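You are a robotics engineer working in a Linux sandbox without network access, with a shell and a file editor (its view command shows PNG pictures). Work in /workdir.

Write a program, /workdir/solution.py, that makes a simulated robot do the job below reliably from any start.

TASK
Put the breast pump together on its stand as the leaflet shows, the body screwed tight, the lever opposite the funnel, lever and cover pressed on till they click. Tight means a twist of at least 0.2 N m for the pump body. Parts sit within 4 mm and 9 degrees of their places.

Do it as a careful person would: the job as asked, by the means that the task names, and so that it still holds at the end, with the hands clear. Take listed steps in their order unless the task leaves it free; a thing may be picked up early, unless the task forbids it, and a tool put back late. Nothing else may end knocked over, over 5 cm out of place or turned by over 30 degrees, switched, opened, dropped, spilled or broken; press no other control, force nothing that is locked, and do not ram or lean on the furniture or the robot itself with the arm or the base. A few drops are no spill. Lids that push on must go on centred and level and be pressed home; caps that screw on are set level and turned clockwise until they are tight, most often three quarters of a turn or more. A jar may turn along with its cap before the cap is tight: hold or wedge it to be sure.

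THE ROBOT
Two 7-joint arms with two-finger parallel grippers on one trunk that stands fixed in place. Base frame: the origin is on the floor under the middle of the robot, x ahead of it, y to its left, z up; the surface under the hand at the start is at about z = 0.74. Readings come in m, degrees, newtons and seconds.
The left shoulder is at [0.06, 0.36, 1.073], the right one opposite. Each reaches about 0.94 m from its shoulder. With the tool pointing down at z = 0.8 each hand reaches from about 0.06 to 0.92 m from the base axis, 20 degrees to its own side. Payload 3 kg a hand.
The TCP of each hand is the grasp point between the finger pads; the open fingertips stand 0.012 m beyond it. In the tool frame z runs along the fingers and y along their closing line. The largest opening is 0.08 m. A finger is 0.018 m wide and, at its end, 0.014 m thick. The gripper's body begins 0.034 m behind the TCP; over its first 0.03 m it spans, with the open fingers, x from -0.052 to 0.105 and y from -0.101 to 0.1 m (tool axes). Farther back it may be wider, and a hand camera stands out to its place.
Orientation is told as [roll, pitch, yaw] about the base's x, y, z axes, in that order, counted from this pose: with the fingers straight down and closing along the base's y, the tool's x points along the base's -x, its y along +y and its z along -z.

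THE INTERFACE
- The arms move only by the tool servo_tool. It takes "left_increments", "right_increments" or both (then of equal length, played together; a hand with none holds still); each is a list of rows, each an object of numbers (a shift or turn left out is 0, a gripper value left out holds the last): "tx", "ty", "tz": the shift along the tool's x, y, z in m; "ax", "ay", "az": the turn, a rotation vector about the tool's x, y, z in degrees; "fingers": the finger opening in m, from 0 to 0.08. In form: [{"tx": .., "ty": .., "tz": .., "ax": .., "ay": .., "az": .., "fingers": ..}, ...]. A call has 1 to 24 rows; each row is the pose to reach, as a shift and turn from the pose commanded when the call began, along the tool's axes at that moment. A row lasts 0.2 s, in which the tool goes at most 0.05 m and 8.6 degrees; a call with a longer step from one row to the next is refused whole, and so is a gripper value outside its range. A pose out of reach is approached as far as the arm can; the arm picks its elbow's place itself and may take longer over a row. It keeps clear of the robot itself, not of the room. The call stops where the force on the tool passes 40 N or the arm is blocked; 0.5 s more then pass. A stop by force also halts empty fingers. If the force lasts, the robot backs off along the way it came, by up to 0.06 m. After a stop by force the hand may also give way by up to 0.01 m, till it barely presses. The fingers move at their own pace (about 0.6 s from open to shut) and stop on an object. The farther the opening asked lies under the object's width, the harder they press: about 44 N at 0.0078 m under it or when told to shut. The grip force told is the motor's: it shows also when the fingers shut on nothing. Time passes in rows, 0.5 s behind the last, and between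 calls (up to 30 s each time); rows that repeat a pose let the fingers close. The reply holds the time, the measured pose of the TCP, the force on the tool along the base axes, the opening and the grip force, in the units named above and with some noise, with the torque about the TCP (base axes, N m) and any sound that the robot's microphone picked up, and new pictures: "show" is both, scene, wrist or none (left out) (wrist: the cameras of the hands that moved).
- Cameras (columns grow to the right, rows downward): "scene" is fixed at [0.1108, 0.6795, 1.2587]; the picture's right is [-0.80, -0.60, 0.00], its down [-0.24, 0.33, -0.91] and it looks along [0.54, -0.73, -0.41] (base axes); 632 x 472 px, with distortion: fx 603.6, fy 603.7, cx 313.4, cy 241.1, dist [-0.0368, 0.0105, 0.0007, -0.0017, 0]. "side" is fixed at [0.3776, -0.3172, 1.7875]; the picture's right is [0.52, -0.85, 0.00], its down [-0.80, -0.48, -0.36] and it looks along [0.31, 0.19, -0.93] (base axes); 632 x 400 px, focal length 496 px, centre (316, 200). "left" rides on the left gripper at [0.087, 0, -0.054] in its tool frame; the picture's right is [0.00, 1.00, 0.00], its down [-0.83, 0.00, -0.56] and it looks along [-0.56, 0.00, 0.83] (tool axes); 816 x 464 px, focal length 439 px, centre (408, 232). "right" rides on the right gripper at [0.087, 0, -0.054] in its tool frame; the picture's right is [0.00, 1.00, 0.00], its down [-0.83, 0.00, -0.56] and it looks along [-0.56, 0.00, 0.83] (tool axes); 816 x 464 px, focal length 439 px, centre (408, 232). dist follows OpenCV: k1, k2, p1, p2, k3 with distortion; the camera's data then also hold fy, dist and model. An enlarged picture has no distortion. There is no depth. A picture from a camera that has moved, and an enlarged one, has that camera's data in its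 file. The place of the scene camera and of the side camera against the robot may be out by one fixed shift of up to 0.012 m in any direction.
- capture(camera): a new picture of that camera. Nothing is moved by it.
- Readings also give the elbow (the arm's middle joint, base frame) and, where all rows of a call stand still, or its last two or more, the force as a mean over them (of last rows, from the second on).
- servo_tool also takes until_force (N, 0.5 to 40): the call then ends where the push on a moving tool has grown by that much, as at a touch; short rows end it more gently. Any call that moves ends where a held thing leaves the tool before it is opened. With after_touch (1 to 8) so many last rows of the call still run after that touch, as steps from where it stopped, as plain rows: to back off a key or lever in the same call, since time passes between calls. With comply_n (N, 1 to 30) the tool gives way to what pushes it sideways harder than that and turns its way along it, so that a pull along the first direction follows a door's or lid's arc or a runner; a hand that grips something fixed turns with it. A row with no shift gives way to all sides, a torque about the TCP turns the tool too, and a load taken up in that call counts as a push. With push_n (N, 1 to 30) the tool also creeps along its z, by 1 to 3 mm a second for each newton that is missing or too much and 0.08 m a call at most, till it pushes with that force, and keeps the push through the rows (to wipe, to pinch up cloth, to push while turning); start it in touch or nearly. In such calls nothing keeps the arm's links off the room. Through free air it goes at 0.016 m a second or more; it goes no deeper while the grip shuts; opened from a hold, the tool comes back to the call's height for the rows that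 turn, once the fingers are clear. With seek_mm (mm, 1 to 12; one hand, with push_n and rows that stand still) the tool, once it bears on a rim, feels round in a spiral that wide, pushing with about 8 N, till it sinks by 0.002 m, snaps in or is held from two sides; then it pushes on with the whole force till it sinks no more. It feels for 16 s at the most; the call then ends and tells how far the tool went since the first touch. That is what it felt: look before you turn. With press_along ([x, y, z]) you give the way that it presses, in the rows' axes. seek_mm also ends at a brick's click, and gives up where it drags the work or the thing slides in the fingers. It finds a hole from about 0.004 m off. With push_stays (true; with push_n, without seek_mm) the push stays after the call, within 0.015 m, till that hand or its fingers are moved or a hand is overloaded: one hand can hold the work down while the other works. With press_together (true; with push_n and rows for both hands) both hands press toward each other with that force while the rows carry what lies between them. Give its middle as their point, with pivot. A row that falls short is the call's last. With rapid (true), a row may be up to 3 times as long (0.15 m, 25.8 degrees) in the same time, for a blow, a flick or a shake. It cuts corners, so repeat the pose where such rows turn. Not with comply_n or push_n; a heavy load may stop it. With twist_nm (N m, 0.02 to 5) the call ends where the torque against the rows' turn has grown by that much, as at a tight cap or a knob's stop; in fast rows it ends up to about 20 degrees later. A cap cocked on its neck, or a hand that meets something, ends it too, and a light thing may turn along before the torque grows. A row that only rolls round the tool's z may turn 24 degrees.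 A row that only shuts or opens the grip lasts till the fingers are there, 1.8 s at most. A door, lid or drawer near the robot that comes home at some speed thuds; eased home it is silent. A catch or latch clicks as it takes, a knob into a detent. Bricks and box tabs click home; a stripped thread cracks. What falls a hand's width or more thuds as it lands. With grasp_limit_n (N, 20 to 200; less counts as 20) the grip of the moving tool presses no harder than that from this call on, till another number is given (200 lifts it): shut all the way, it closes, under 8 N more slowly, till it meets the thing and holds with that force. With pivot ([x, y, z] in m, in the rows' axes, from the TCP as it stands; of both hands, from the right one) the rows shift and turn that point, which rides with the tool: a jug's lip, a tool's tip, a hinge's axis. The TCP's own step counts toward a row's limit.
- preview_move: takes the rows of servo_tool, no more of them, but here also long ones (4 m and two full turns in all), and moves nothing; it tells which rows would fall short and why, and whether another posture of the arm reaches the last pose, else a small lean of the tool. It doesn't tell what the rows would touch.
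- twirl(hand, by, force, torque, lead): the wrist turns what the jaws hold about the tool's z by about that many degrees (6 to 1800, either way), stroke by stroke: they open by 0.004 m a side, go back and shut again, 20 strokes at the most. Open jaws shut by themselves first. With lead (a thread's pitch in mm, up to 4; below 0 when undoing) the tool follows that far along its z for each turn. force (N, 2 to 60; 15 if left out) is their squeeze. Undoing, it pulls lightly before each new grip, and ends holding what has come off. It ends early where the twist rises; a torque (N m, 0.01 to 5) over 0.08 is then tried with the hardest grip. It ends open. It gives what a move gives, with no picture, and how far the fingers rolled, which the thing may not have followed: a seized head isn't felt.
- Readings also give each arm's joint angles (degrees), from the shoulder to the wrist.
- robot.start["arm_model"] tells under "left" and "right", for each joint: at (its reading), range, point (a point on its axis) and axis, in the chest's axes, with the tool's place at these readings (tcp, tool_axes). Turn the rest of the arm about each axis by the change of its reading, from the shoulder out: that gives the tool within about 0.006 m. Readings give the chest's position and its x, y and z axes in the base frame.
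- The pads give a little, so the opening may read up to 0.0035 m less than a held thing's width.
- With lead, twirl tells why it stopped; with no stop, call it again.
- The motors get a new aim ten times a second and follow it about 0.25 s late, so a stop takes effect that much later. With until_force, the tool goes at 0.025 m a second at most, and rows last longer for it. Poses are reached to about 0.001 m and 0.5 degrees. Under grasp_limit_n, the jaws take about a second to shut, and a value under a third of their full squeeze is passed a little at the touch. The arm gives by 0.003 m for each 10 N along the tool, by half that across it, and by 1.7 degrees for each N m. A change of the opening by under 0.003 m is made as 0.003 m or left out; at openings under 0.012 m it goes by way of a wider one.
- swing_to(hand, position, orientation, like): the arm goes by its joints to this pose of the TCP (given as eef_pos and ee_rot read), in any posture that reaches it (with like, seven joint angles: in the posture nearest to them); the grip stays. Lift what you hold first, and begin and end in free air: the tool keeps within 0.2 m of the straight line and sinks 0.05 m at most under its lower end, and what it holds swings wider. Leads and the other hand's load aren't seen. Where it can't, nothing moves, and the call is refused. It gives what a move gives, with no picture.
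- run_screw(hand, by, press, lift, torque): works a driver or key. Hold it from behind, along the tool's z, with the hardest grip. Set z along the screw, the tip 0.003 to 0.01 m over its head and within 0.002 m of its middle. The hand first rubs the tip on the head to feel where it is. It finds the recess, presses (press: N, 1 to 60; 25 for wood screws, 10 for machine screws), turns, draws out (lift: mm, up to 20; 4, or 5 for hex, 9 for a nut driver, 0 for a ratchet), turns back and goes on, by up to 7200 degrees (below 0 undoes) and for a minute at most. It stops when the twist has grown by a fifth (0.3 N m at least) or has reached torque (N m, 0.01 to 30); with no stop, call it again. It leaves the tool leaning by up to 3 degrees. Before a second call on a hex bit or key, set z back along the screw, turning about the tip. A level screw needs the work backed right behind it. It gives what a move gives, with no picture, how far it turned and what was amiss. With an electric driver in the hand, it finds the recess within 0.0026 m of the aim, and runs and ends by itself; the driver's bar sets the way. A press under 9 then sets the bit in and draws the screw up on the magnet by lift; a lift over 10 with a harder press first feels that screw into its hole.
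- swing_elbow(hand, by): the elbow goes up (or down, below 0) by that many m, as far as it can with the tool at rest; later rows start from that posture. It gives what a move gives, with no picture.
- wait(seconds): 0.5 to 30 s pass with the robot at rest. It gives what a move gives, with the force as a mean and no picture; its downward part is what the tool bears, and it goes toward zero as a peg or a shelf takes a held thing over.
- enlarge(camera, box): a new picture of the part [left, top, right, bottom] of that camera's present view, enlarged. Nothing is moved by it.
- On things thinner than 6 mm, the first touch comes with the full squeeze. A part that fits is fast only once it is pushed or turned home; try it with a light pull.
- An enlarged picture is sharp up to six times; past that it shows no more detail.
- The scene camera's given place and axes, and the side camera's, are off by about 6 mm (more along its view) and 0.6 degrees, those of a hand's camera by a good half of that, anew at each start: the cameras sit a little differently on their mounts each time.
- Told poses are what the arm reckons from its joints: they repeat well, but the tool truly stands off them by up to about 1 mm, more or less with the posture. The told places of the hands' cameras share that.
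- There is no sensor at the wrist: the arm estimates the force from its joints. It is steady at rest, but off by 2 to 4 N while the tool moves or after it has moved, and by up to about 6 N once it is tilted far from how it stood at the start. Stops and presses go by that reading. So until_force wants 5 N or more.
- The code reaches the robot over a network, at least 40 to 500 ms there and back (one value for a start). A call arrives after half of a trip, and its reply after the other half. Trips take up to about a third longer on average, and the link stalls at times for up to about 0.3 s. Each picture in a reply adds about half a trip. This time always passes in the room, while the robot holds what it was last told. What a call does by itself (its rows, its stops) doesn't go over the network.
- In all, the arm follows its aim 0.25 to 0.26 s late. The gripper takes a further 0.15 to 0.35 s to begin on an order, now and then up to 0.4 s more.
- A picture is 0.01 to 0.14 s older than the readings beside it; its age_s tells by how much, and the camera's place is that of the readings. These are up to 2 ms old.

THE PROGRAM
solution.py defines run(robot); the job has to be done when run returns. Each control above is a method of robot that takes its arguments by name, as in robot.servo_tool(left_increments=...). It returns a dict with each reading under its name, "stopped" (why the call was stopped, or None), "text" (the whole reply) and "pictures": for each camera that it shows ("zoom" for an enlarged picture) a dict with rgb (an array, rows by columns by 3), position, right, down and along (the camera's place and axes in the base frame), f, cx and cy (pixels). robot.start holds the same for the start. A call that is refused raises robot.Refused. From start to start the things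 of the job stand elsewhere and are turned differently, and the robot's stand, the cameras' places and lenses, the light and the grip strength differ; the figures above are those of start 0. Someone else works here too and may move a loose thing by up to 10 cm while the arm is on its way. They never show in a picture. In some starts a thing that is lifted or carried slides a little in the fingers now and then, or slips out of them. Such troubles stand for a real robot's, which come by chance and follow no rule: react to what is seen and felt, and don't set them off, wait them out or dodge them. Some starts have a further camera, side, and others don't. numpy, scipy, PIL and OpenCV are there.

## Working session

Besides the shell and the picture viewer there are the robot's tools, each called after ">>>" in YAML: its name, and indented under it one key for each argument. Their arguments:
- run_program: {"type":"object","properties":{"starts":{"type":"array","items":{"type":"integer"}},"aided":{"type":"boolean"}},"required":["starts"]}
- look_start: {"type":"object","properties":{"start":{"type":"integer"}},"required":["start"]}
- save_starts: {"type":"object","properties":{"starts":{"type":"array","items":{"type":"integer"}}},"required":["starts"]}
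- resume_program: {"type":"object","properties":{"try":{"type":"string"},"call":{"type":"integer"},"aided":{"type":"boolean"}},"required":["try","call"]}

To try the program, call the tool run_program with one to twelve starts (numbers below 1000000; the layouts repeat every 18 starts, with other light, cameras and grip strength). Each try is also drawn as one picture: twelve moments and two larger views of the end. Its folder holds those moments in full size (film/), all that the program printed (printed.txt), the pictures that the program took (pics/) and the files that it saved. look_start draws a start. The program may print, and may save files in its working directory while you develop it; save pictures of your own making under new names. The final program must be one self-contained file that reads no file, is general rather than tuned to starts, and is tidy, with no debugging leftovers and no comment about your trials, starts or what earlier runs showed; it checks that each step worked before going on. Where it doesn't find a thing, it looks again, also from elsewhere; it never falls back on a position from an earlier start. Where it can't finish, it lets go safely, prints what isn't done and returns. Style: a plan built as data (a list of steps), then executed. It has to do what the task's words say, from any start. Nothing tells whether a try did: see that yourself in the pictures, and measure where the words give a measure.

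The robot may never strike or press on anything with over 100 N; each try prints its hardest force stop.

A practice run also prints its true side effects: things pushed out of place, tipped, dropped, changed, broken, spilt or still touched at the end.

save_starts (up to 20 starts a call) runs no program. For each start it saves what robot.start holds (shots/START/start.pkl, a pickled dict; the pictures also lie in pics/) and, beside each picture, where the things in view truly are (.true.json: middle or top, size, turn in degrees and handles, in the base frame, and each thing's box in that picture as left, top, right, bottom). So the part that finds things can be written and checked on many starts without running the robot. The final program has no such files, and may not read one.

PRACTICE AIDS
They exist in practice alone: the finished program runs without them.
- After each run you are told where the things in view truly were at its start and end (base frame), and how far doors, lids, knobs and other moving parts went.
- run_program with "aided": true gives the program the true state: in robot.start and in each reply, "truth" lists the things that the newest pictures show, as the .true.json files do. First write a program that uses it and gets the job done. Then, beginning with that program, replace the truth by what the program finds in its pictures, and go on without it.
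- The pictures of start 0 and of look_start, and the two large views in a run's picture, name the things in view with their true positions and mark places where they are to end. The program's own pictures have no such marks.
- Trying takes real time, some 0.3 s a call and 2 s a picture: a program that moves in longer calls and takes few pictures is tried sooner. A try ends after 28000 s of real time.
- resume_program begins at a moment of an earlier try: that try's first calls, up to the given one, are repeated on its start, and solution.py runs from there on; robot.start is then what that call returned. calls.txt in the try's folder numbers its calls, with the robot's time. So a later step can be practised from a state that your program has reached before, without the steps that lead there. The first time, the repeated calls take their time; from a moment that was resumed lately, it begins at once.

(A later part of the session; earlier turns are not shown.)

>>> run_program:
  starts: [0,2,6,9,13,16]
  aided: true

```text
start 0: the program ran to its end; ended at 19 s after 54 calls; force stops 0; side effects: none; picture: runs/009_start0/film.png
truly, at the start (base frame, m): pump stand middle [0.569, -0.15, 0.763], turned 167.0 degrees; collecting bottle middle [0.724, 0.051, 0.787], turned 54.0 degrees; pump valve middle [0.85, -0.231, 0.752], turned 178.0 degrees; pump diaphragm middle [0.608, -0.032, 0.752], turned 180.0 degrees; pump stem middle [0.672, -0.267, 0.763], turned -177.0 degrees; pump funnel middle [0.781, 0.315, 0.769], turned -69.0 degrees; funnel cushion middle [0.728, 0.203, 0.762], turned 60.0 degrees; pump body middle [0.748, -0.177, 0.76], turned -119.0 degrees; pump lever middle [0.849, -0.37, 0.761], turned -96.0 degrees; funnel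 cover middle [0.508, 0.128, 0.752], turned -120.0 degrees; funnel block middle [0.61, 0.175, 0.751], turned -90.0 degrees; lever post middle [0.69, -0.37, 0.787], turned -90.0 degrees; leaflet middle [0.962, 0.033, 0.873], turned -90.0 degrees
truly, at the end (base frame, m): pump stand middle [0.569, -0.15, 0.763], turned 167.0 degrees; collecting bottle middle [0.724, 0.051, 0.787], turned 54.0 degrees; pump valve middle [0.85, -0.231, 0.752], turned 178.0 degrees; pump diaphragm middle [0.608, -0.032, 0.752], turned 180.0 degrees; pump stem middle [0.672, -0.267, 0.763], turned -177.0 degrees; pump funnel middle [0.781, 0.315, 0.769], turned -69.0 degrees; funnel cushion middle [0.728, 0.203, 0.762], turned 60.0 degrees; pump body middle [0.748, -0.177, 0.76], turned -119.0 degrees; pump lever middle [0.849, -0.37, 0.761], turned -96.0 degrees; funnel cover middle [0.508, 0.128, 0.752], turned -120.0 degrees; lever post middle [0.69, -0.37, 0.787], turned -90.0 degrees

start 2: the program ran to its end; ended at 17 s after 52 calls; force stops 0; side effects: none; picture: runs/009_start2/film.png
truly, at the start (base frame, m): pump stand middle [0.492, 0.101, 0.763], turned 111.0 degrees; collecting bottle middle [0.644, 0.15, 0.787], turned 149.0 degrees; pump valve middle [0.728, 0.253, 0.752], turned -12.0 degrees; pump diaphragm middle [0.499, -0.082, 0.752], turned 104.0 degrees; pump stem middle [0.584, -0.123, 0.763], turned -49.0 degrees; pump funnel middle [0.42, 0.238, 0.769], turned 3.0 degrees; funnel cushion middle [0.709, 0.364, 0.762], turned 21.0 degrees; pump body middle [0.504, 0.385, 0.76], turned -93.0 degrees; pump lever middle [0.729, -0.025, 0.761], turned 77.0 degrees; funnel cover middle [0.774, 0.116, 0.752], turned 98.0 degrees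; lever post middle [0.69, -0.22, 0.787], turned -90.0 degrees; funnel block middle [0.61, 0.325, 0.751], turned -90.0 degrees; leaflet middle [0.929, 0.176, 0.873], turned -92.0 degrees
truly, at the end (base frame, m): pump stand middle [0.492, 0.101, 0.763], turned 111.0 degrees; collecting bottle middle [0.644, 0.15, 0.787], turned 149.0 degrees; pump valve middle [0.728, 0.253, 0.752], turned -12.0 degrees; pump diaphragm middle [0.499, -0.082, 0.752], turned 104.0 degrees; pump stem middle [0.584, -0.123, 0.763], turned -49.0 degrees; pump funnel middle [0.42, 0.238, 0.769], turned 3.0 degrees; funnel cushion middle [0.709, 0.364, 0.762], turned 21.0 degrees; pump body middle [0.504, 0.385, 0.76], turned -93.0 degrees; pump lever middle [0.729, -0.025, 0.761], turned 77.0 degrees; funnel cover middle [0.774, 0.116, 0.752], turned 98.0 degrees; funnel block middle [0.61, 0.325, 0.751], turned -90.0 degrees

start 6: the program ran to its end; ended at 22 s after 55 calls; force stops 0; side effects: none; picture: runs/009_start6/film.png
truly, at the start (base frame, m): pump stand middle [0.729, 0.176, 0.763], turned 59.0 degrees; collecting bottle middle [0.546, 0.054, 0.787], turned -53.0 degrees; pump valve middle [0.552, 0.175, 0.752], turned 171.0 degrees; pump diaphragm middle [0.666, 0.055, 0.752], turned 10.0 degrees; pump stem middle [0.771, 0.004, 0.763], turned -156.0 degrees; pump funnel middle [0.653, 0.539, 0.769], turned 141.0 degrees; funnel cushion middle [0.547, 0.243, 0.762], turned -174.0 degrees; pump body middle [0.709, 0.32, 0.78], turned -76.0 degrees; pump lever middle [0.723, -0.178, 0.76], turned 54.0 degrees; funnel cover middle [0.711, 0.433, 0.752], turned -4.0 degrees; lever post middle [0.67, -0.232, 0.787], turned -63.0 degrees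; funnel block middle [0.61, 0.375, 0.751], turned -90.0 degrees
truly, at the end (base frame, m): pump stand middle [0.729, 0.176, 0.763], turned 59.0 degrees; collecting bottle middle [0.546, 0.054, 0.787], turned -53.0 degrees; pump valve middle [0.552, 0.175, 0.752], turned 171.0 degrees; pump diaphragm middle [0.666, 0.055, 0.752], turned 10.0 degrees; pump stem middle [0.771, 0.004, 0.763], turned -156.0 degrees; pump funnel middle [0.653, 0.539, 0.769], turned 141.0 degrees; funnel cushion middle [0.547, 0.243, 0.762], turned -174.0 degrees; pump body middle [0.709, 0.32, 0.78], turned -76.0 degrees; pump lever middle [0.723, -0.178, 0.76], turned 54.0 degrees; funnel cover middle [0.711, 0.433, 0.752], turned -4.0 degrees; funnel block middle [0.61, 0.375, 0.751], turned -90.0 degrees

start 9: the program ran to its end; ended at 20 s after 56 calls; force stops 0; side effects: none; picture: runs/009_start9/film.png
truly, at the start (base frame, m): pump stand middle [0.732, -0.067, 0.763], turned 179.0 degrees; collecting bottle middle [0.884, -0.283, 0.787], turned -29.0 degrees; pump valve middle [0.668, 0.1, 0.752], turned 164.0 degrees; pump diaphragm middle [0.585, 0.185, 0.752], turned -40.0 degrees; pump stem middle [0.608, 0.024, 0.763], turned -20.0 degrees; pump funnel middle [0.791, 0.318, 0.769], turned 30.0 degrees; funnel cushion middle [0.478, 0.167, 0.762], turned 96.0 degrees; pump body middle [0.938, 0.34, 0.76], turned 163.0 degrees; pump lever middle [0.588, -0.198, 0.761], turned 110.0 degrees; funnel cover middle [0.745, 0.159, 0.752], turned 175.0 degrees; funnel block middle [0.66, 0.325, 0.751], turned -90.0 degrees; lever post middle [0.74, -0.22, 0.787], turned -90.0 degrees
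truly, at the end (base frame, m): pump stand middle [0.732, -0.067, 0.763], turned 179.0 degrees; collecting bottle middle [0.884, -0.283, 0.787], turned -29.0 degrees; pump valve middle [0.668, 0.1, 0.752], turned 164.0 degrees; pump diaphragm middle [0.585, 0.185, 0.752], turned -40.0 degrees; pump stem middle [0.608, 0.024, 0.763], turned -20.0 degrees; pump funnel middle [0.791, 0.318, 0.769], turned 30.0 degrees; funnel cushion middle [0.478, 0.167, 0.762], turned 96.0 degrees; pump body middle [0.938, 0.34, 0.76], turned 163.0 degrees; pump lever middle [0.588, -0.198, 0.761], turned 110.0 degrees; funnel cover middle [0.745, 0.159, 0.752], turned 175.0 degrees; funnel block middle [0.66, 0.325, 0.751], turned -90.0 degrees

start 13: the program ran to its end; ended at 17 s after 49 calls; force stops 0; side effects: none; picture: runs/009_start13/film.png
truly, at the start (base frame, m): pump stand middle [0.673, 0.064, 0.763], turned -180.0 degrees; collecting bottle middle [0.544, -0.076, 0.787], turned 177.0 degrees; pump valve middle [0.636, 0.248, 0.752], turned 60.0 degrees; pump diaphragm middle [0.585, 0.182, 0.752], turned -89.0 degrees; pump stem middle [0.525, 0.081, 0.763], turned 100.0 degrees; pump funnel middle [0.816, 0.578, 0.769], turned 112.0 degrees; funnel cushion middle [0.439, 0.194, 0.762], turned 49.0 degrees; pump body middle [0.748, 0.273, 0.76], turned -11.0 degrees; pump lever middle [0.713, -0.171, 0.76], turned 4.0 degrees; funnel cover middle [0.759, 0.474, 0.752], turned -120.0 degrees; lever post middle [0.69, -0.07, 0.787], turned -90.0 degrees; funnel block middle [0.61, 0.475, 0.751], turned -90.0 degrees
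truly, at the end (base frame, m): pump stand middle [0.673, 0.064, 0.763], turned -180.0 degrees; collecting bottle middle [0.544, -0.076, 0.787], turned 177.0 degrees; pump valve middle [0.636, 0.248, 0.752], turned 60.0 degrees; pump diaphragm middle [0.585, 0.182, 0.752], turned -89.0 degrees; pump stem middle [0.525, 0.081, 0.763], turned 100.0 degrees; pump funnel middle [0.816, 0.578, 0.769], turned 112.0 degrees; funnel cushion middle [0.439, 0.194, 0.762], turned 49.0 degrees; pump body middle [0.748, 0.273, 0.76], turned -11.0 degrees; pump lever middle [0.713, -0.171, 0.76], turned 4.0 degrees; funnel cover middle [0.759, 0.474, 0.752], turned -120.0 degrees; funnel block middle [0.61, 0.475, 0.751], turned -90.0 degrees

start 16: the program ran to its end; ended at 47 s after 54 calls; force stops 0; side effects: none; picture: runs/009_start16/film.png
truly, at the start (base frame, m): pump stand middle [0.761, -0.072, 0.763], turned 145.0 degrees; collecting bottle middle [0.614, -0.285, 0.787], turned 13.0 degrees; pump valve middle [0.623, 0.033, 0.752], turned -104.0 degrees; pump diaphragm middle [0.487, -0.072, 0.752], turned -18.0 degrees; pump stem middle [0.604, -0.128, 0.763], turned -83.0 degrees; pump funnel middle [0.528, 0.09, 0.769], turned 100.0 degrees; funnel cushion middle [0.562, 0.191, 0.762], turned 152.0 degrees; pump body middle [0.861, 0.343, 0.76], turned 162.0 degrees; pump lever middle [0.742, -0.374, 0.761], turned -7.0 degrees; funnel cover middle [0.799, 0.095, 0.752], turned -49.0 degrees; lever post middle [0.74, -0.27, 0.787], turned -90.0 degrees; funnel block middle [0.66, 0.275, 0.751], turned -90.0 degrees
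truly, at the end (base frame, m): pump stand middle [0.761, -0.072, 0.763], turned 145.0 degrees; collecting bottle middle [0.614, -0.285, 0.787], turned 13.0 degrees; pump valve middle [0.623, 0.033, 0.752], turned -104.0 degrees; pump diaphragm middle [0.487, -0.072, 0.752], turned -18.0 degrees; pump stem middle [0.604, -0.128, 0.763], turned -83.0 degrees; pump funnel middle [0.528, 0.09, 0.769], turned 100.0 degrees; funnel cushion middle [0.562, 0.191, 0.762], turned 152.0 degrees; pump body middle [0.861, 0.343, 0.76], turned 162.0 degrees; pump lever middle [0.742, -0.374, 0.761], turned -7.0 degrees; funnel cover middle [0.799, 0.095, 0.752], turned -49.0 degrees
```

```bash
cd /workdir && ls -la . src dev runs && cat src/a_geometry.py
```

```text
.:
total 44
drwxr-xr-x  9 agent agent 4096 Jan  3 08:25 .
drwxr-xr-x 22 root  root  4096 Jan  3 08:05 ..
drwxr-xr-x  2 agent agent 4096 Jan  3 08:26 dev
drwxr-xr-x  2 agent agent 4096 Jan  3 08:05 pics
drwxr-xr-x 25 agent agent 4096 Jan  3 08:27 runs
drwxr-xr-x 20 agent agent 4096 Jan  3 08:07 shots
-rw-r--r--  1 agent agent 4179 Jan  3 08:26 solution.py
drwxr-xr-x  2 agent agent 4096 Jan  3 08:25 src
drwxr-xr-x  3 agent agent 4096 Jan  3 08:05 start0
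drwxr-xr-x  2 agent agent 4096 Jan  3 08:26 tmp

dev:
total 36
drwxr-xr-x 2 agent agent 4096 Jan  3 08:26 .
drwxr-xr-x 9 agent agent 4096 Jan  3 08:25 ..
-rw-r--r-- 1 agent agent 2511 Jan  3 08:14 base0.py
-rw-r--r-- 1 agent agent 4179 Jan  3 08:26 collect.py
-rw-r--r-- 1 agent agent  878 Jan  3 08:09 mont.py
-rw-r--r-- 1 agent agent 2013 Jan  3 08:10 rect.py
-rw-r--r-- 1 agent agent  990 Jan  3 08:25 t1.py
-rw-r--r-- 1 agent agent 1685 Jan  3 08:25 util.py

runs:
total 100
drwxr-xr-x 25 agent agent 4096 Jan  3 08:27 .
drwxr-xr-x  9 agent agent 4096 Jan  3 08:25 ..
drwxr-xr-x  4 agent agent 4096 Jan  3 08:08 002_start0
drwxr-xr-x  4 agent agent 4096 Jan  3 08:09 003_start0
drwxr-xr-x  4 agent agent 4096 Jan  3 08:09 003_start10
drwxr-xr-x  4 agent agent 4096 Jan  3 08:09 003_start6
drwxr-xr-x  4 agent agent 4096 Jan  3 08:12 004_start10
drwxr-xr-x  4 agent agent 4096 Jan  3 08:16 005_start6
drwxr-xr-x  4 agent agent 4096 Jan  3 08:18 006_start6
drwxr-xr-x  4 agent agent 4096 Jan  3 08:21 007_start6
drwxr-xr-x  4 agent agent 4096 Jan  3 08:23 008_start0
drwxr-xr-x  4 agent agent 4096 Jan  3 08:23 008_start1
drwxr-xr-x  4 agent agent 4096 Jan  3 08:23 008_start11
drwxr-xr-x  4 agent agent 4096 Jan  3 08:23 008_start13
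drwxr-xr-x  4 agent agent 4096 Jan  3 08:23 008_start17
drwxr-xr-x  4 agent agent 4096 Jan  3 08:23 008_start3
drwxr-xr-x  4 agent agent 4096 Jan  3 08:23 008_start5
drwxr-xr-x  4 agent agent 4096 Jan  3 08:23 008_start6
drwxr-xr-x  4 agent agent 4096 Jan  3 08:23 008_start9
drwxr-xr-x  4 agent agent 4096 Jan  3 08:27 009_start0
drwxr-xr-x  4 agent agent 4096 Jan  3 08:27 009_start13
drwxr-xr-x  4 agent agent 4096 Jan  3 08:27 009_start16
drwxr-xr-x  4 agent agent 4096 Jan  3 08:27 009_start2
drwxr-xr-x  4 agent agent 4096 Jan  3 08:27 009_start6
drwxr-xr-x  4 agent agent 4096 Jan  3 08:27 009_start9

src:
total 32
drwxr-xr-x 2 agent agent  4096 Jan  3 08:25 .
drwxr-xr-x 9 agent agent  4096 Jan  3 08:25 ..
-rw-r--r-- 1 agent agent 11940 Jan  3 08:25 a_geometry.py
-rw-r--r-- 1 agent agent  3810 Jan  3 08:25 b_shapes.py
-rw-r--r-- 1 agent agent  8013 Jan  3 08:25 c_fit.py
"""Puts the breast pump together on its stand.

The parts are known by their shapes. Both hand cameras survey the table, and the outlines of the
shapes are fitted to the pictures. Grasps, hand-overs and arm postures are chosen by testing
candidates for reach and clearance. PLAN, at the end of the file, lists the leaflet's steps.
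Lengths are in metres, except in the tables of shapes, where they are in millimetres.
"""
import itertools
from dataclasses import dataclass, field
from functools import cached_property

import cv2
import numpy as np
from scipy import ndimage
from scipy.spatial import ConvexHull, cKDTree
from scipy.spatial.transform import Rotation

MM = 1e-3
DEG = np.pi / 180
TABLE = 0.74
X, Y, Z = np.eye(3)
HANDS = ("left", "right")
OTHER = {"left": "right", "right": "left"}


# ------------------------------------------------------------------ frames

def norm(v):
    return np.linalg.norm(v, axis=-1)


def unit(v):
    return v / np.maximum(norm(v), 1e-12)[..., None]


def frame(position=(0, 0, 0), rotation=np.eye(3)):
    pose = np.eye(4)
    pose[:3, :3], pose[:3, 3] = rotation, position
    return pose


def turn(axis, degrees, about=(0, 0, 0)):
    rotation = Rotation.from_rotvec(np.asarray(axis, float) * degrees * DEG).as_matrix()
    return frame(about - rotation @ about, rotation)


def twist(six, about=(0, 0, 0)):
    """A shift and a rotation vector (radians) about a point, as a frame."""
    return frame(six[:3]) @ turn(six[3:], 1 / DEG, about)


def inv(pose):
    return np.linalg.inv(pose)


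def carry(pose, points):
    """Points moved by one pose, or by each of a stack of poses."""
    return points @ np.swapaxes(pose[..., :3, :3], -1, -2) + pose[..., None, :3, 3]


def spot(pose, point):
    return pose[..., :3, :3] @ point + pose[..., :3, 3]


def angle(a, b):
    return np.degrees(np.arccos(np.clip((unit(a) * unit(b)).sum(-1), -1, 1)))


def turn_onto(a, b, about=(0, 0, 0)):
    """The least turn that takes direction a to direction b."""
    axis = np.cross(a, b)
    if norm(axis) < 1e-9:
        axis = np.cross(a, X if abs(a[0]) < 0.9 else Y)
    return turn(unit(axis), angle(a, b), about)


def difference(start, end):
    """Shift and rotation vector (degrees) from one pose to another, in the first one's axes."""
    step = inv(start) @ end
    return step[:3, 3], Rotation.from_matrix(step[:3, :3]).as_rotvec(degrees=True)


def bearing(direction):
    return np.degrees(np.arctan2(direction[..., 1], direction[..., 0]))


def wrap(degrees):
    return (degrees + 180) % 360 - 180


def fractions(length, step):
    count = max(1, int(round(length / step)))
    return (np.arange(count) + 0.5) / count


# ------------------------------------------------------------------ solids

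class Lathe:
    """A profile of (radius, height) pairs, counter-clockwise, swept round the z axis."""

    def __init__(self, profile, place=np.eye(4), rings=True):
        self.profile = np.array(profile, float) * MM
        self.place, self.back, self.rings = place, inv(place), rings
        self.side = np.roll(self.profile, -1, 0) - self.profile
        self.normal = unit(self.side[:, ::-1] * [1, -1])

    def distance(self, points):
        local = carry(self.back, points)
        r = np.hypot(local[..., 0], local[..., 1])[..., None] - self.profile[:, 0] + 1e-9
        z = local[..., 2, None] - self.profile[:, 1]
        dr, dz = self.side.T
        along = np.clip((r * dr + z * dz) / (dr * dr + dz * dz), 0, 1)
        crossed = ((z >= 0) != (z >= dz)) & ((r * dz - z * dr) * dz < 0)
        return np.hypot(r - along * dr, z - along * dz).min(-1) * (1 - 2 * (crossed.sum(-1) % 2))

    def surface(self, step):
        rings = []
        for start, side in zip(self.profile, self.side):
            for share in np.arange(0, 1, 1 / np.ceil(norm(side) / step)):
                r, z = start + share * side
                if r > 0:
                    a = 2 * np.pi * fractions(max(2 * np.pi * r, 8 * step), step)
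                    rings.append(np.c_[r * np.cos(a), r * np.sin(a), np.full(len(a), z)])
        return carry(self.place, np.vstack(rings))

    def outline(self, eye, step, clear):
        """Points on the edges that face the eye, their tangents and their outward directions."""
        eye = spot(self.back, eye)
        found = [np.zeros((0, 9))]
        for k, (r, z) in enumerate(self.profile):
            before, after = self.normal[k - 1], self.normal[k]
            if r > 0 and self.rings:
                a = 2 * np.pi * fractions(2 * np.pi * r, step)
                out = np.c_[np.cos(a), np.sin(a), 0 * a]
                faces = [n[0] * (out @ eye - r) + n[1] * (eye[2] - z) > 0 for n in (before, after)]
                convex = before[0] * after[1] - before[1] * after[0] > 0
                sharp = before @ after < 0.6
                seen = convex & ((faces[0] != faces[1]) | (sharp & (faces[0] | clear)))
                lift = unit(before + after)
                found.append(np.c_[r * out + z * Z, np.cross(Z, out), lift[0] * out + lift[1] * Z][seen])
            if after[0] > 0.2:
                cosine = (r - after[1] * (eye[2] - z) / after[0]) / max(np.hypot(*eye[:2]), 1e-9)
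                line = (r, z) + fractions(norm(self.side[k]), step)[:, None] * self.side[k]
                for sign in (-1, 1) if abs(cosine) < 0.98 else ():
                    a = np.arctan2(eye[1], eye[0]) + sign * np.arccos(cosine)
                    plane = np.array([[np.cos(a), np.sin(a), 0], Z])
                    found.append(np.c_[line @ plane, np.tile(np.r_[self.side[k] @ plane, after @ plane], (len(line), 1))])
        found = np.vstack(found)
        axes = self.place[:3, :3].T
        return np.c_[carry(self.place, found[:, :3]), unit(found[:, 3:6] @ axes), unit(found[:, 6:] @ axes)]

    def hides(self, points, eye):
        p = carry(self.back, points)
        d = spot(self.back, eye) - p
        nr, nz = self.normal.T
        rest, slope = (self.normal * self.profile).sum(1) - nz * p[:, 2:], nz * d[:, 2:]
        dd, pd, pp = ((u[:, :2] * v[:, :2]).sum(1)[:, None] for u, v in ((d, d), (p, d), (p, p)))
        a, b, c = nr ** 2 * dd - slope ** 2 + 1e-30, nr ** 2 * pd + rest * slope, nr ** 2 * pp - rest ** 2
        root = np.sqrt(np.maximum(b * b - a * c, 0))
        hidden = np.zeros(len(p), bool)
        for t in (np.clip((-b - root) / a, 0, 1), np.clip((-b + root) / a, 0, 1)):
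            r = np.sqrt(np.maximum(pp + t * (2 * pd + t * dd), 0)) - self.profile[:, 0]
            z = p[:, 2:] + t * d[:, 2:] - self.profile[:, 1]
            along = (r * self.side[:, 0] + z * self.side[:, 1]) / (self.side ** 2).sum(1)
            hidden |= ((t > 0) & (np.abs(r * nr + z * nz) < 1e-5) & (along >= 0) & (along <= 1)).any(1)
        return hidden


class Hull:
    """The convex hull of some corners."""

    def __init__(self, corners):
        self.corners = np.array(corners, float) * MM
        hull = ConvexHull(self.corners)
        self.triangles = self.corners[hull.simplices]
        self.planes = np.unique(hull.equations.round(7), axis=0)
        self.edges = []
        for i, neighbours in enumerate(hull.neighbors):
            for k, j in enumerate(neighbours):
                normals = hull.equations[[i, j], :3]
                if i < j and normals[0] @ normals[1] < 0.999:
                    self.edges.append((self.corners[np.delete(hull.simplices[i], k)], normals))

    def distance(self, points):
        return (points @ self.planes[:, :3].T + self.planes[:, 3]).max(-1)

    def surface(self, step):
        points = []
        for a, b, c in self.triangles:
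            count = int(max(norm(a - b), norm(b - c), norm(c - a)) / step) + 1
            i, j = np.triu_indices(count + 1)
            points.append(a + np.outer(i / count, b - a) + np.outer(1 - j / count, c - a))
        points = np.vstack([self.corners] + points)
        return points[np.unique((points / step).round(), axis=0, return_index=True)[1]]

    def outline(self, eye, step, clear):
        found = [np.zeros((0, 9))]
        for (a, b), normals in self.edges:
            if clear or (normals @ (eye - a) > 0).any():
                line = a + np.outer(fractions(norm(b - a), step), b - a)
                found.append(np.c_[line, np.tile(np.r_[unit(b - a), unit(normals.sum(0))], (len(line), 1))])
        return np.vstack(found)

    def hides(self, points, eye):
        start = points @ self.planes[:, :3].T + self.planes[:, 3]
        change = self.planes[:, :3] @ eye + self.planes[:, 3] - start
        t = -start / np.where(change == 0, 1e-12, change)
        return np.where(change < 0, t, 0).max(1, initial=0) < np.where(change >= 0, t, 1).min(1, initial=1)


def box(x, y, z):
    return list(itertools.product(x, y, z))


def band(line, thickness, width):
    """An oval rod along a line of (x, z) points."""
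    line = np.array([(x, 0, z) for x, z in line], float)
    oval = np.diag([1, width / thickness, 1, 1])
    return [Lathe([(0, 0), (thickness / 2, 0), (thickness / 2, norm(b - a)), (0, norm(b - a))],
                  frame(a * MM) @ turn_onto(Z, b - a) @ oval, rings=False) for a, b in zip(line, line[1:])]


@dataclass(eq=False)
class Shape:
    pieces: list
    colour: str = ""
    round: bool = True
    clear: bool = False
    step: float = 2 * MM

    def distance(self, points):
        return np.min([piece.distance(points) for piece in self.pieces], axis=0)

    def hides(self, points, eye):
        ray, offset = unit(eye - points), self.centre - points
        closest = np.maximum((offset * ray).sum(1), 0)[:, None] * ray
        near = np.flatnonzero(norm(offset - closest) < self.radius)
        hidden = np.zeros(len(points), bool)
        for piece in self.pieces if len(near) else ():
            hidden[near] |= piece.hides(points[near], eye)
        return hidden

    def outline(self, eye, spacing=1):
        found = np.vstack([piece.outline(eye, self.step * spacing, self.clear) for piece in self.pieces])
        if not self.clear:
            found = found[~self.hides(found[:, :3] + 0.3 * MM * found[:, 6:], eye)]
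        return found[:, :3], found[:, 3:6]

    @cached_property
    def points(self):
        return np.vstack([piece.surface(2 * self.step) for piece in self.pieces])

    @cached_property
    def centre(self):
        return (self.points.min(0) + self.points.max(0)) / 2

    @cached_property
    def radius(self):
        return norm(self.points - self.centre).max() + MM

    @cached_property
    def rests(self):
        """Poses in which the shape can lie on a plane through the origin, the upright one first."""
        points = np.vstack([piece.surface(self.step / 2) for piece in self.pieces])
        middle = points.mean(0)
        planes = ConvexHull(points).equations
        downs, heights = planes[:, :3], -(planes[:, :3] @ middle + planes[:, 3])
        if self.round:
            downs = np.c_[norm(downs[:, :2]), 0 * heights, downs[:, 2]]
        downs, first = np.unique(downs.round(4), axis=0, return_index=True)
        heights, tree = heights[first], cKDTree(downs)
        lowest = [k for k, near in enumerate(tree.query_ball_point(downs, 0.12)) if near[np.argmin(heights[near])] == k]
        rests = []
        for down in sorted(unit(downs[lowest]), key=lambda d: d[2]):
            pose = turn_onto(down, -Z)
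            rests.append(frame(-np.r_[spot(pose, self.centre)[:2], carry(pose, points)[:, 2].min()]) @ pose)
        return rests


@dataclass(eq=False)
class Thing:
    shape: Shape
    pose: np.ndarray

    @property
    def centre(self):
        return spot(self.pose, self.shape.centre)

    @property
    def points(self):
        return carry(self.pose, self.shape.points)

    def distance(self, points):
        return self.shape.distance(carry(inv(self.pose), points))

    def hides(self, points, eye):
        back = inv(self.pose)
        return self.shape.hides(carry(back, points), spot(back, eye))
```

```bash
cd /workdir && cat src/b_shapes.py src/c_fit.py
```

```text
# ------------------------------------------------------------------ the parts

PORT = frame(np.array([52, 0, 70]) * MM) @ turn(Y, 45)
HANDLE = [(-24, 17), (-36, 15.5), (-49, 7), (-57, -9), (-61, -33), (-60.5, -57), (-63, -69.5)]

SHAPES = {
    "leaflet": Shape([Hull(box((-96, 96), (-210, 210), (0,)) + box((88, 96), (-210, 210), (265,)))],
                     "white", round=False, step=6 * MM),
    "block": Shape([Hull(box((-28, 28), (-90, 90), (0, 22)))], "wood", round=False, step=3 * MM),
    "post": Shape([Hull(box((-34, 34), (-38, 38), (0, 12))), Lathe([(0, 12), (21, 12), (21, 92), (19.5, 94), (0, 94)])],
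                  "wood", round=False, step=2.5 * MM),
    "stand": Shape([Lathe([(0, 1), (58, 1), (58, 6), (32, 10), (32, 46), (29.5, 46), (27.2, 43), (27.2, 12), (0, 12)])],
                   "purple", step=3 * MM),
    "bottle": Shape([Lathe([(0, 0), (24, 0), (26.5, 3), (26.5, 69), (25, 73), (18, 81), (18.3, 94), (16, 94),
                            (16, 80), (0, 80)])], "white"),
    "valve": Shape([Lathe([(0, 0), (14, 0), (15.2, 2), (15.2, 12), (18, 12), (18, 14), (8, 14), (8, 24), (5.7, 24),
                           (5.7, 3), (0, 3)])], "yellow", step=1.5 * MM),
    "body": Shape([Lathe([(20, 0), (23.4, 0), (23.4, 18), (21.5, 20), (13, 20), (13, 58), (25, 58), (25, 70), (22, 70),
                          (22, 80), (18.8, 80), (18.8, 63), (9, 63), (9, 16), (20, 16)]),
                   Lathe([(0, -56), (12.3, -56), (12.3, -20), (12.8, -19), (12.8, 0), (10.2, 0), (10.2, -20), (0, -20)],
                         PORT)], "white", round=False),
    "diaphragm": Shape([Lathe([(0, 0), (16.5, 0), (18.2, 2.5), (18.2, 16), (21.4, 16), (21.4, 23), (20.5, 24),
                               (16.3, 24), (14.2, 20), (14.2, 3), (0, 3)])], "green"),
    "stem": Shape([Lathe([(0, 0), (13.4, 0), (13.4, 3), (6, 3), (6, 42), (4, 46), (0, 46)])], "yellow", step=1.5 * MM),
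    "lever": Shape([Lathe([(22.8, 0), (25.5, 0), (25.5, 24), (23.5, 26), (6.5, 26), (6.5, 23), (22.5, 23)])]
                   + band(HANDLE, 8, 16), "purple", round=False),
    "funnel": Shape([Lathe([(7.4, 0), (8.5, 0), (9.8, 2), (9.8, 18), (12.4, 18), (12.4, 29), (27.8, 51), (29.8, 51),
                            (29.8, 53), (27.8, 53), (27.8, 59), (26, 59), (26, 53), (7.4, 29)])], "white", clear=True),
    "cushion": Shape([Lathe([(4.5, 0), (5.5, 0), (6.7, 2), (6.7, 15), (24.3, 39), (24.3, 44), (22, 44), (22, 40),
                             (4.5, 16)])], "pink"),
    "cover": Shape([Lathe([(28.5, 0), (31, 0), (31, 9), (30, 10), (9, 10), (9, 22), (7.5, 24), (0, 24), (0, 7),
                           (28.5, 7)])], "white"),
}

# The gripper in the tool's axes. A finger is drawn with its pad at y = 0.
PAD = Shape([Hull(box((-8.7, 8.7), (1, 10), (-5.2, 10)) + box((-6.7, 6.7), (1, 10), (12,)))], step=0.7 * MM)
FINGER = Shape([Hull(box((-9, 9), (0, 14.5), (-5.5, 10)) + box((-7, 7), (0, 14.5), (12,))),
                Hull(box((-9, 9), (8.5, 16), (-5.5,)) + box((-10.5, 10.5), (12, 26), (-21, -36)))])
PALM = Shape([Hull(box((-18, 18), (-101, 101), (-34,)) + box((-27, 27), (-104, 104), (-80, -102))),
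              Hull(box((-53, -27), (-22, 22), (-84, -44))),
              Hull(box((72,), (-14, 14), (-62,)) + box((94,), (-14, 14), (-46,)) + box((108,), (-14, 14), (-67,))
                   + box((87,), (-14, 14), (-83,))),
              Hull(box((82,), (-7, 7), (-76, -64)) + box((25,), (-7, 7), (-102, -90))),
              Lathe([(0, -150), (46, -150), (46, -100), (33, -92), (0, -92)]),
              Hull(box((-25, 25), (-90, 90), (-135, -102)))], step=4 * MM)


def fingers(tool, width, shape=FINGER):
    return [Thing(shape, tool @ turn(Z, side) @ frame(Y * width / 2)) for side in (0, 180)]


def gripper(tool, width):
    return fingers(tool, width) + [Thing(PALM, tool)]


# ------------------------------------------------------------------ fitting outlines to pictures

def slack(shift, rise, lean, spin):
    """How far a pose is expected to be off: sideways and upward in mm, leaning and spinning in degrees."""
    return np.array([shift * MM, shift * MM, rise * MM, lean * DEG, lean * DEG, spin * DEG])


FIXED = slack(1e-3, 1e-3, 1e-3, 1e-3)
STANDING = slack(8, 0.4, 0.2, 15)
LYING = slack(8, 1.5, 4, 15)
LOOSE = slack(5, 5, 8, 8)
POSTURE = slack(0.5, 0.5, 0.06, 0.06)
MOUNT = slack(4, 4, 0.5, 0.5)


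@dataclass(eq=False)
class Camera:
    """Holds the correction from a camera's told pose to its true one."""
    mount: np.ndarray = field(default_factory=lambda: np.eye(4))


class View:
    def __init__(self, picture, camera, blockers=(), play=POSTURE):
        self.picture, self.camera, self.blockers, self.play = picture, camera, list(blockers), play
        self.f, self.middle = picture["f"], np.array([picture["cx"], picture["cy"]]) - 0.5
        axes = Rotation.from_matrix(np.c_[picture["right"], picture["down"], picture["along"]]).as_matrix()
        self.told = frame(picture["position"], axes)
        self.size = np.array(picture["rgb"].shape[1::-1])
        self.nudge = np.eye(4)

    @property
    def pose(self):
        return self.told @ self.camera.mount @ self.nudge

    @cached_property
    def tones(self):
        return np.log(cv2.GaussianBlur(np.asarray(self.picture["rgb"], np.float32), (0, 0), 0.7) + 120)

    def project(self, points):
        local = carry(inv(self.pose), np.atleast_2d(points))
        depth = np.maximum(local[:, 2], 1e-3)
        return self.middle + self.f * local[:, :2] / depth[:, None], depth

    def covers(self, pixels, border=3):
        return ((pixels > border) & (pixels < self.size - 1 - border)).all(-1)


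class Trace:
    """A thing's outline in one view, and the picture's edges found across it."""

    def __init__(self, thing, view, others, reach, spacing=1):
        self.thing, self.view = thing, view
        eye = view.pose[:3, 3]
        local, tangents = thing.shape.outline(spot(inv(thing.pose), eye), spacing)
        points = carry(thing.pose, local)
        pixels, depth = view.project(points)
        along = view.project(carry(thing.pose, local + tangents * 0.1 * MM))[0] - pixels
        seen = np.flatnonzero(view.covers(pixels) & (norm(along) * depth > 0.02 * MM * view.f))
        for other in view.blockers + [t for t in others if t is not thing and not t.shape.clear]:
            if len(seen):
                seen = seen[~other.hides(points[seen] + unit(eye - points[seen]) * MM, eye)]
        self.share = len(seen) / max(len(local), 1)
        self.local, self.pixels = local[seen], pixels[seen]
        self.across = unit(along[seen])[:, ::-1] * [1, -1]
        self.scale = depth[seen] / view.f
        if len(seen):
            self.offsets, self.strength = self.edges(int(np.clip(reach / np.median(self.scale), 5, 70)))

    def edges(self, span, keep=6):
        steps = np.arange(-span - 2, span + 3)
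        line = self.pixels[:, None] + steps[:, None] * self.across[:, None]
        sideways = (self.across[:, ::-1] * [1, -1] * np.clip(0.35 * MM / self.scale, 0.5, 2)[:, None])[:, None]
        tones = np.mean([cv2.remap(self.view.tones, (line + k * sideways).astype(np.float32), None, cv2.INTER_CUBIC,
                                   borderMode=cv2.BORDER_REPLICATE) for k in range(-2, 3)], axis=0)
        slope = norm(tones[:, 2:] - tones[:, :-2])
        low, mid, high = slope[:, :-2], slope[:, 1:-1], slope[:, 2:]
        floor = 3 * np.percentile(slope, 40) + 0.012 + 0.35 * ndimage.maximum_filter1d(mid, 9, axis=1)
        strength = np.where((mid > low) & (mid >= high), mid ** 3 / (mid ** 3 + floor ** 3), 0)
        offsets = steps[2:-2] + np.clip(0.5 * (high - low) / np.maximum(2 * mid - low - high, 1e-9), -0.5, 0.5)
        best = np.argsort(-strength, axis=1)[:, :keep]
        return np.take_along_axis(offsets, best, 1), np.take_along_axis(strength, best, 1)

    def misses(self, blur):
        """The outline's points now, how far the edges lie from them, and how well each edge matches."""
        points = carry(self.thing.pose, self.local)
        pixels = self.view.project(points)[0]
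        moved = ((pixels - self.pixels) * self.across).sum(1)
        miss = (self.offsets - moved[:, None]) * self.scale[:, None]
        blur = np.hypot(blur, 0.5 * self.scale)
        return points, pixels, miss, self.strength * np.exp(-0.5 * (miss / blur[:, None]) ** 2), blur

    def pull(self, blur):
        points, pixels, miss, match, blur = self.misses(blur)
        total = match.sum(1)
        slant = ((pixels - self.view.middle) * self.across).sum(1) / self.view.f
        direction = np.c_[self.across, -slant] @ self.view.pose[:3, :3].T
        return points, direction, (match * miss).sum(1) / (total + 1e-9), 0.15 * total / (total + 0.15) / blur ** 2

    def support(self):
        return self.misses(0.4 * MM)[3].max(1)


def fit(groups, views, others=(), reach=6 * MM, spacing=1, cameras=(), anchors=(), rounds=3):
    """Moves groups of things, given as (things, slack), till their outlines lie on the views' edges.

    Listed cameras have their mounts corrected too; anchors are (thing, view) pairs known to be in place.
    Returns, for each thing, the share of its visible outline that has an edge, and the most seen of it.
    """
    owner = {thing: k for k, (things, _) in enumerate(groups) for thing in things}
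    blocks = list(range(len(groups))) + list(views) + list(cameras)
    columns = {block: np.arange(6 * k, 6 * k + 6) for k, block in enumerate(blocks)}
    prior = np.concatenate([s for _, s in groups] + [v.play for v in views] + [MOUNT] * len(cameras)) ** -2.0
    gone = np.zeros(len(prior))
    scene = list(owner) + [thing for thing in others if thing not in owner]
    for view in views:
        view.nudge = np.eye(4)
    for lap in range(rounds):
        span = max(reach / 2 ** lap, 1.5 * MM)
        traces = [Trace(thing, view, scene, span, spacing) for thing in owner for view in views
                  if view.covers(view.project(thing.shape.points[::40] @ thing.pose[:3, :3].T + thing.pose[:3, 3])[0]).any()]
        traces = [t for t in traces + [Trace(thing, view, (), span) for thing, view in anchors] if len(t.local) > 5]
        for blur in np.geomspace(span / 2.5, max(span / 10, 0.2 * MM), 7):
            pivots = [things[0].centre for things, _ in groups]
            matrix, vector = np.diag(prior), -prior * gone
            for trace in traces:
                points, direction, miss, weight = trace.pull(blur)
                eye = trace.view.pose
                by_eye = -np.c_[direction @ eye[:3, :3], np.cross(points - eye[:3, 3], direction) @ eye[:3, :3]]
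                terms = {trace.view.camera: by_eye, trace.view: by_eye}
                if trace.thing in owner:
                    terms[owner[trace.thing]] = np.c_[direction, np.cross(points - pivots[owner[trace.thing]], direction)]
                used = np.concatenate([columns[block] for block in terms if block in columns])
                slopes = np.hstack([term for block, term in terms.items() if block in columns])
                matrix[np.ix_(used, used)] += slopes.T @ (slopes * weight[:, None])
                vector[used] += slopes.T @ (weight * miss)
            step = 1.4 * np.linalg.solve(matrix, vector)
            gone += step
            for thing, k in owner.items():
                thing.pose = twist(step[columns[k]], pivots[k]) @ thing.pose
            for view in views:
                view.nudge = view.nudge @ twist(step[columns[view]])
            for camera in cameras:
                camera.mount = camera.mount @ twist(step[columns[camera]])
    result = {}
    for thing in owner:
        own = [trace for trace in traces if trace.thing is thing]
        result[thing] = (np.concatenate([t.support() for t in own]).mean(), max(t.share for t in own)) if own else (0, 0)
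    return result
```

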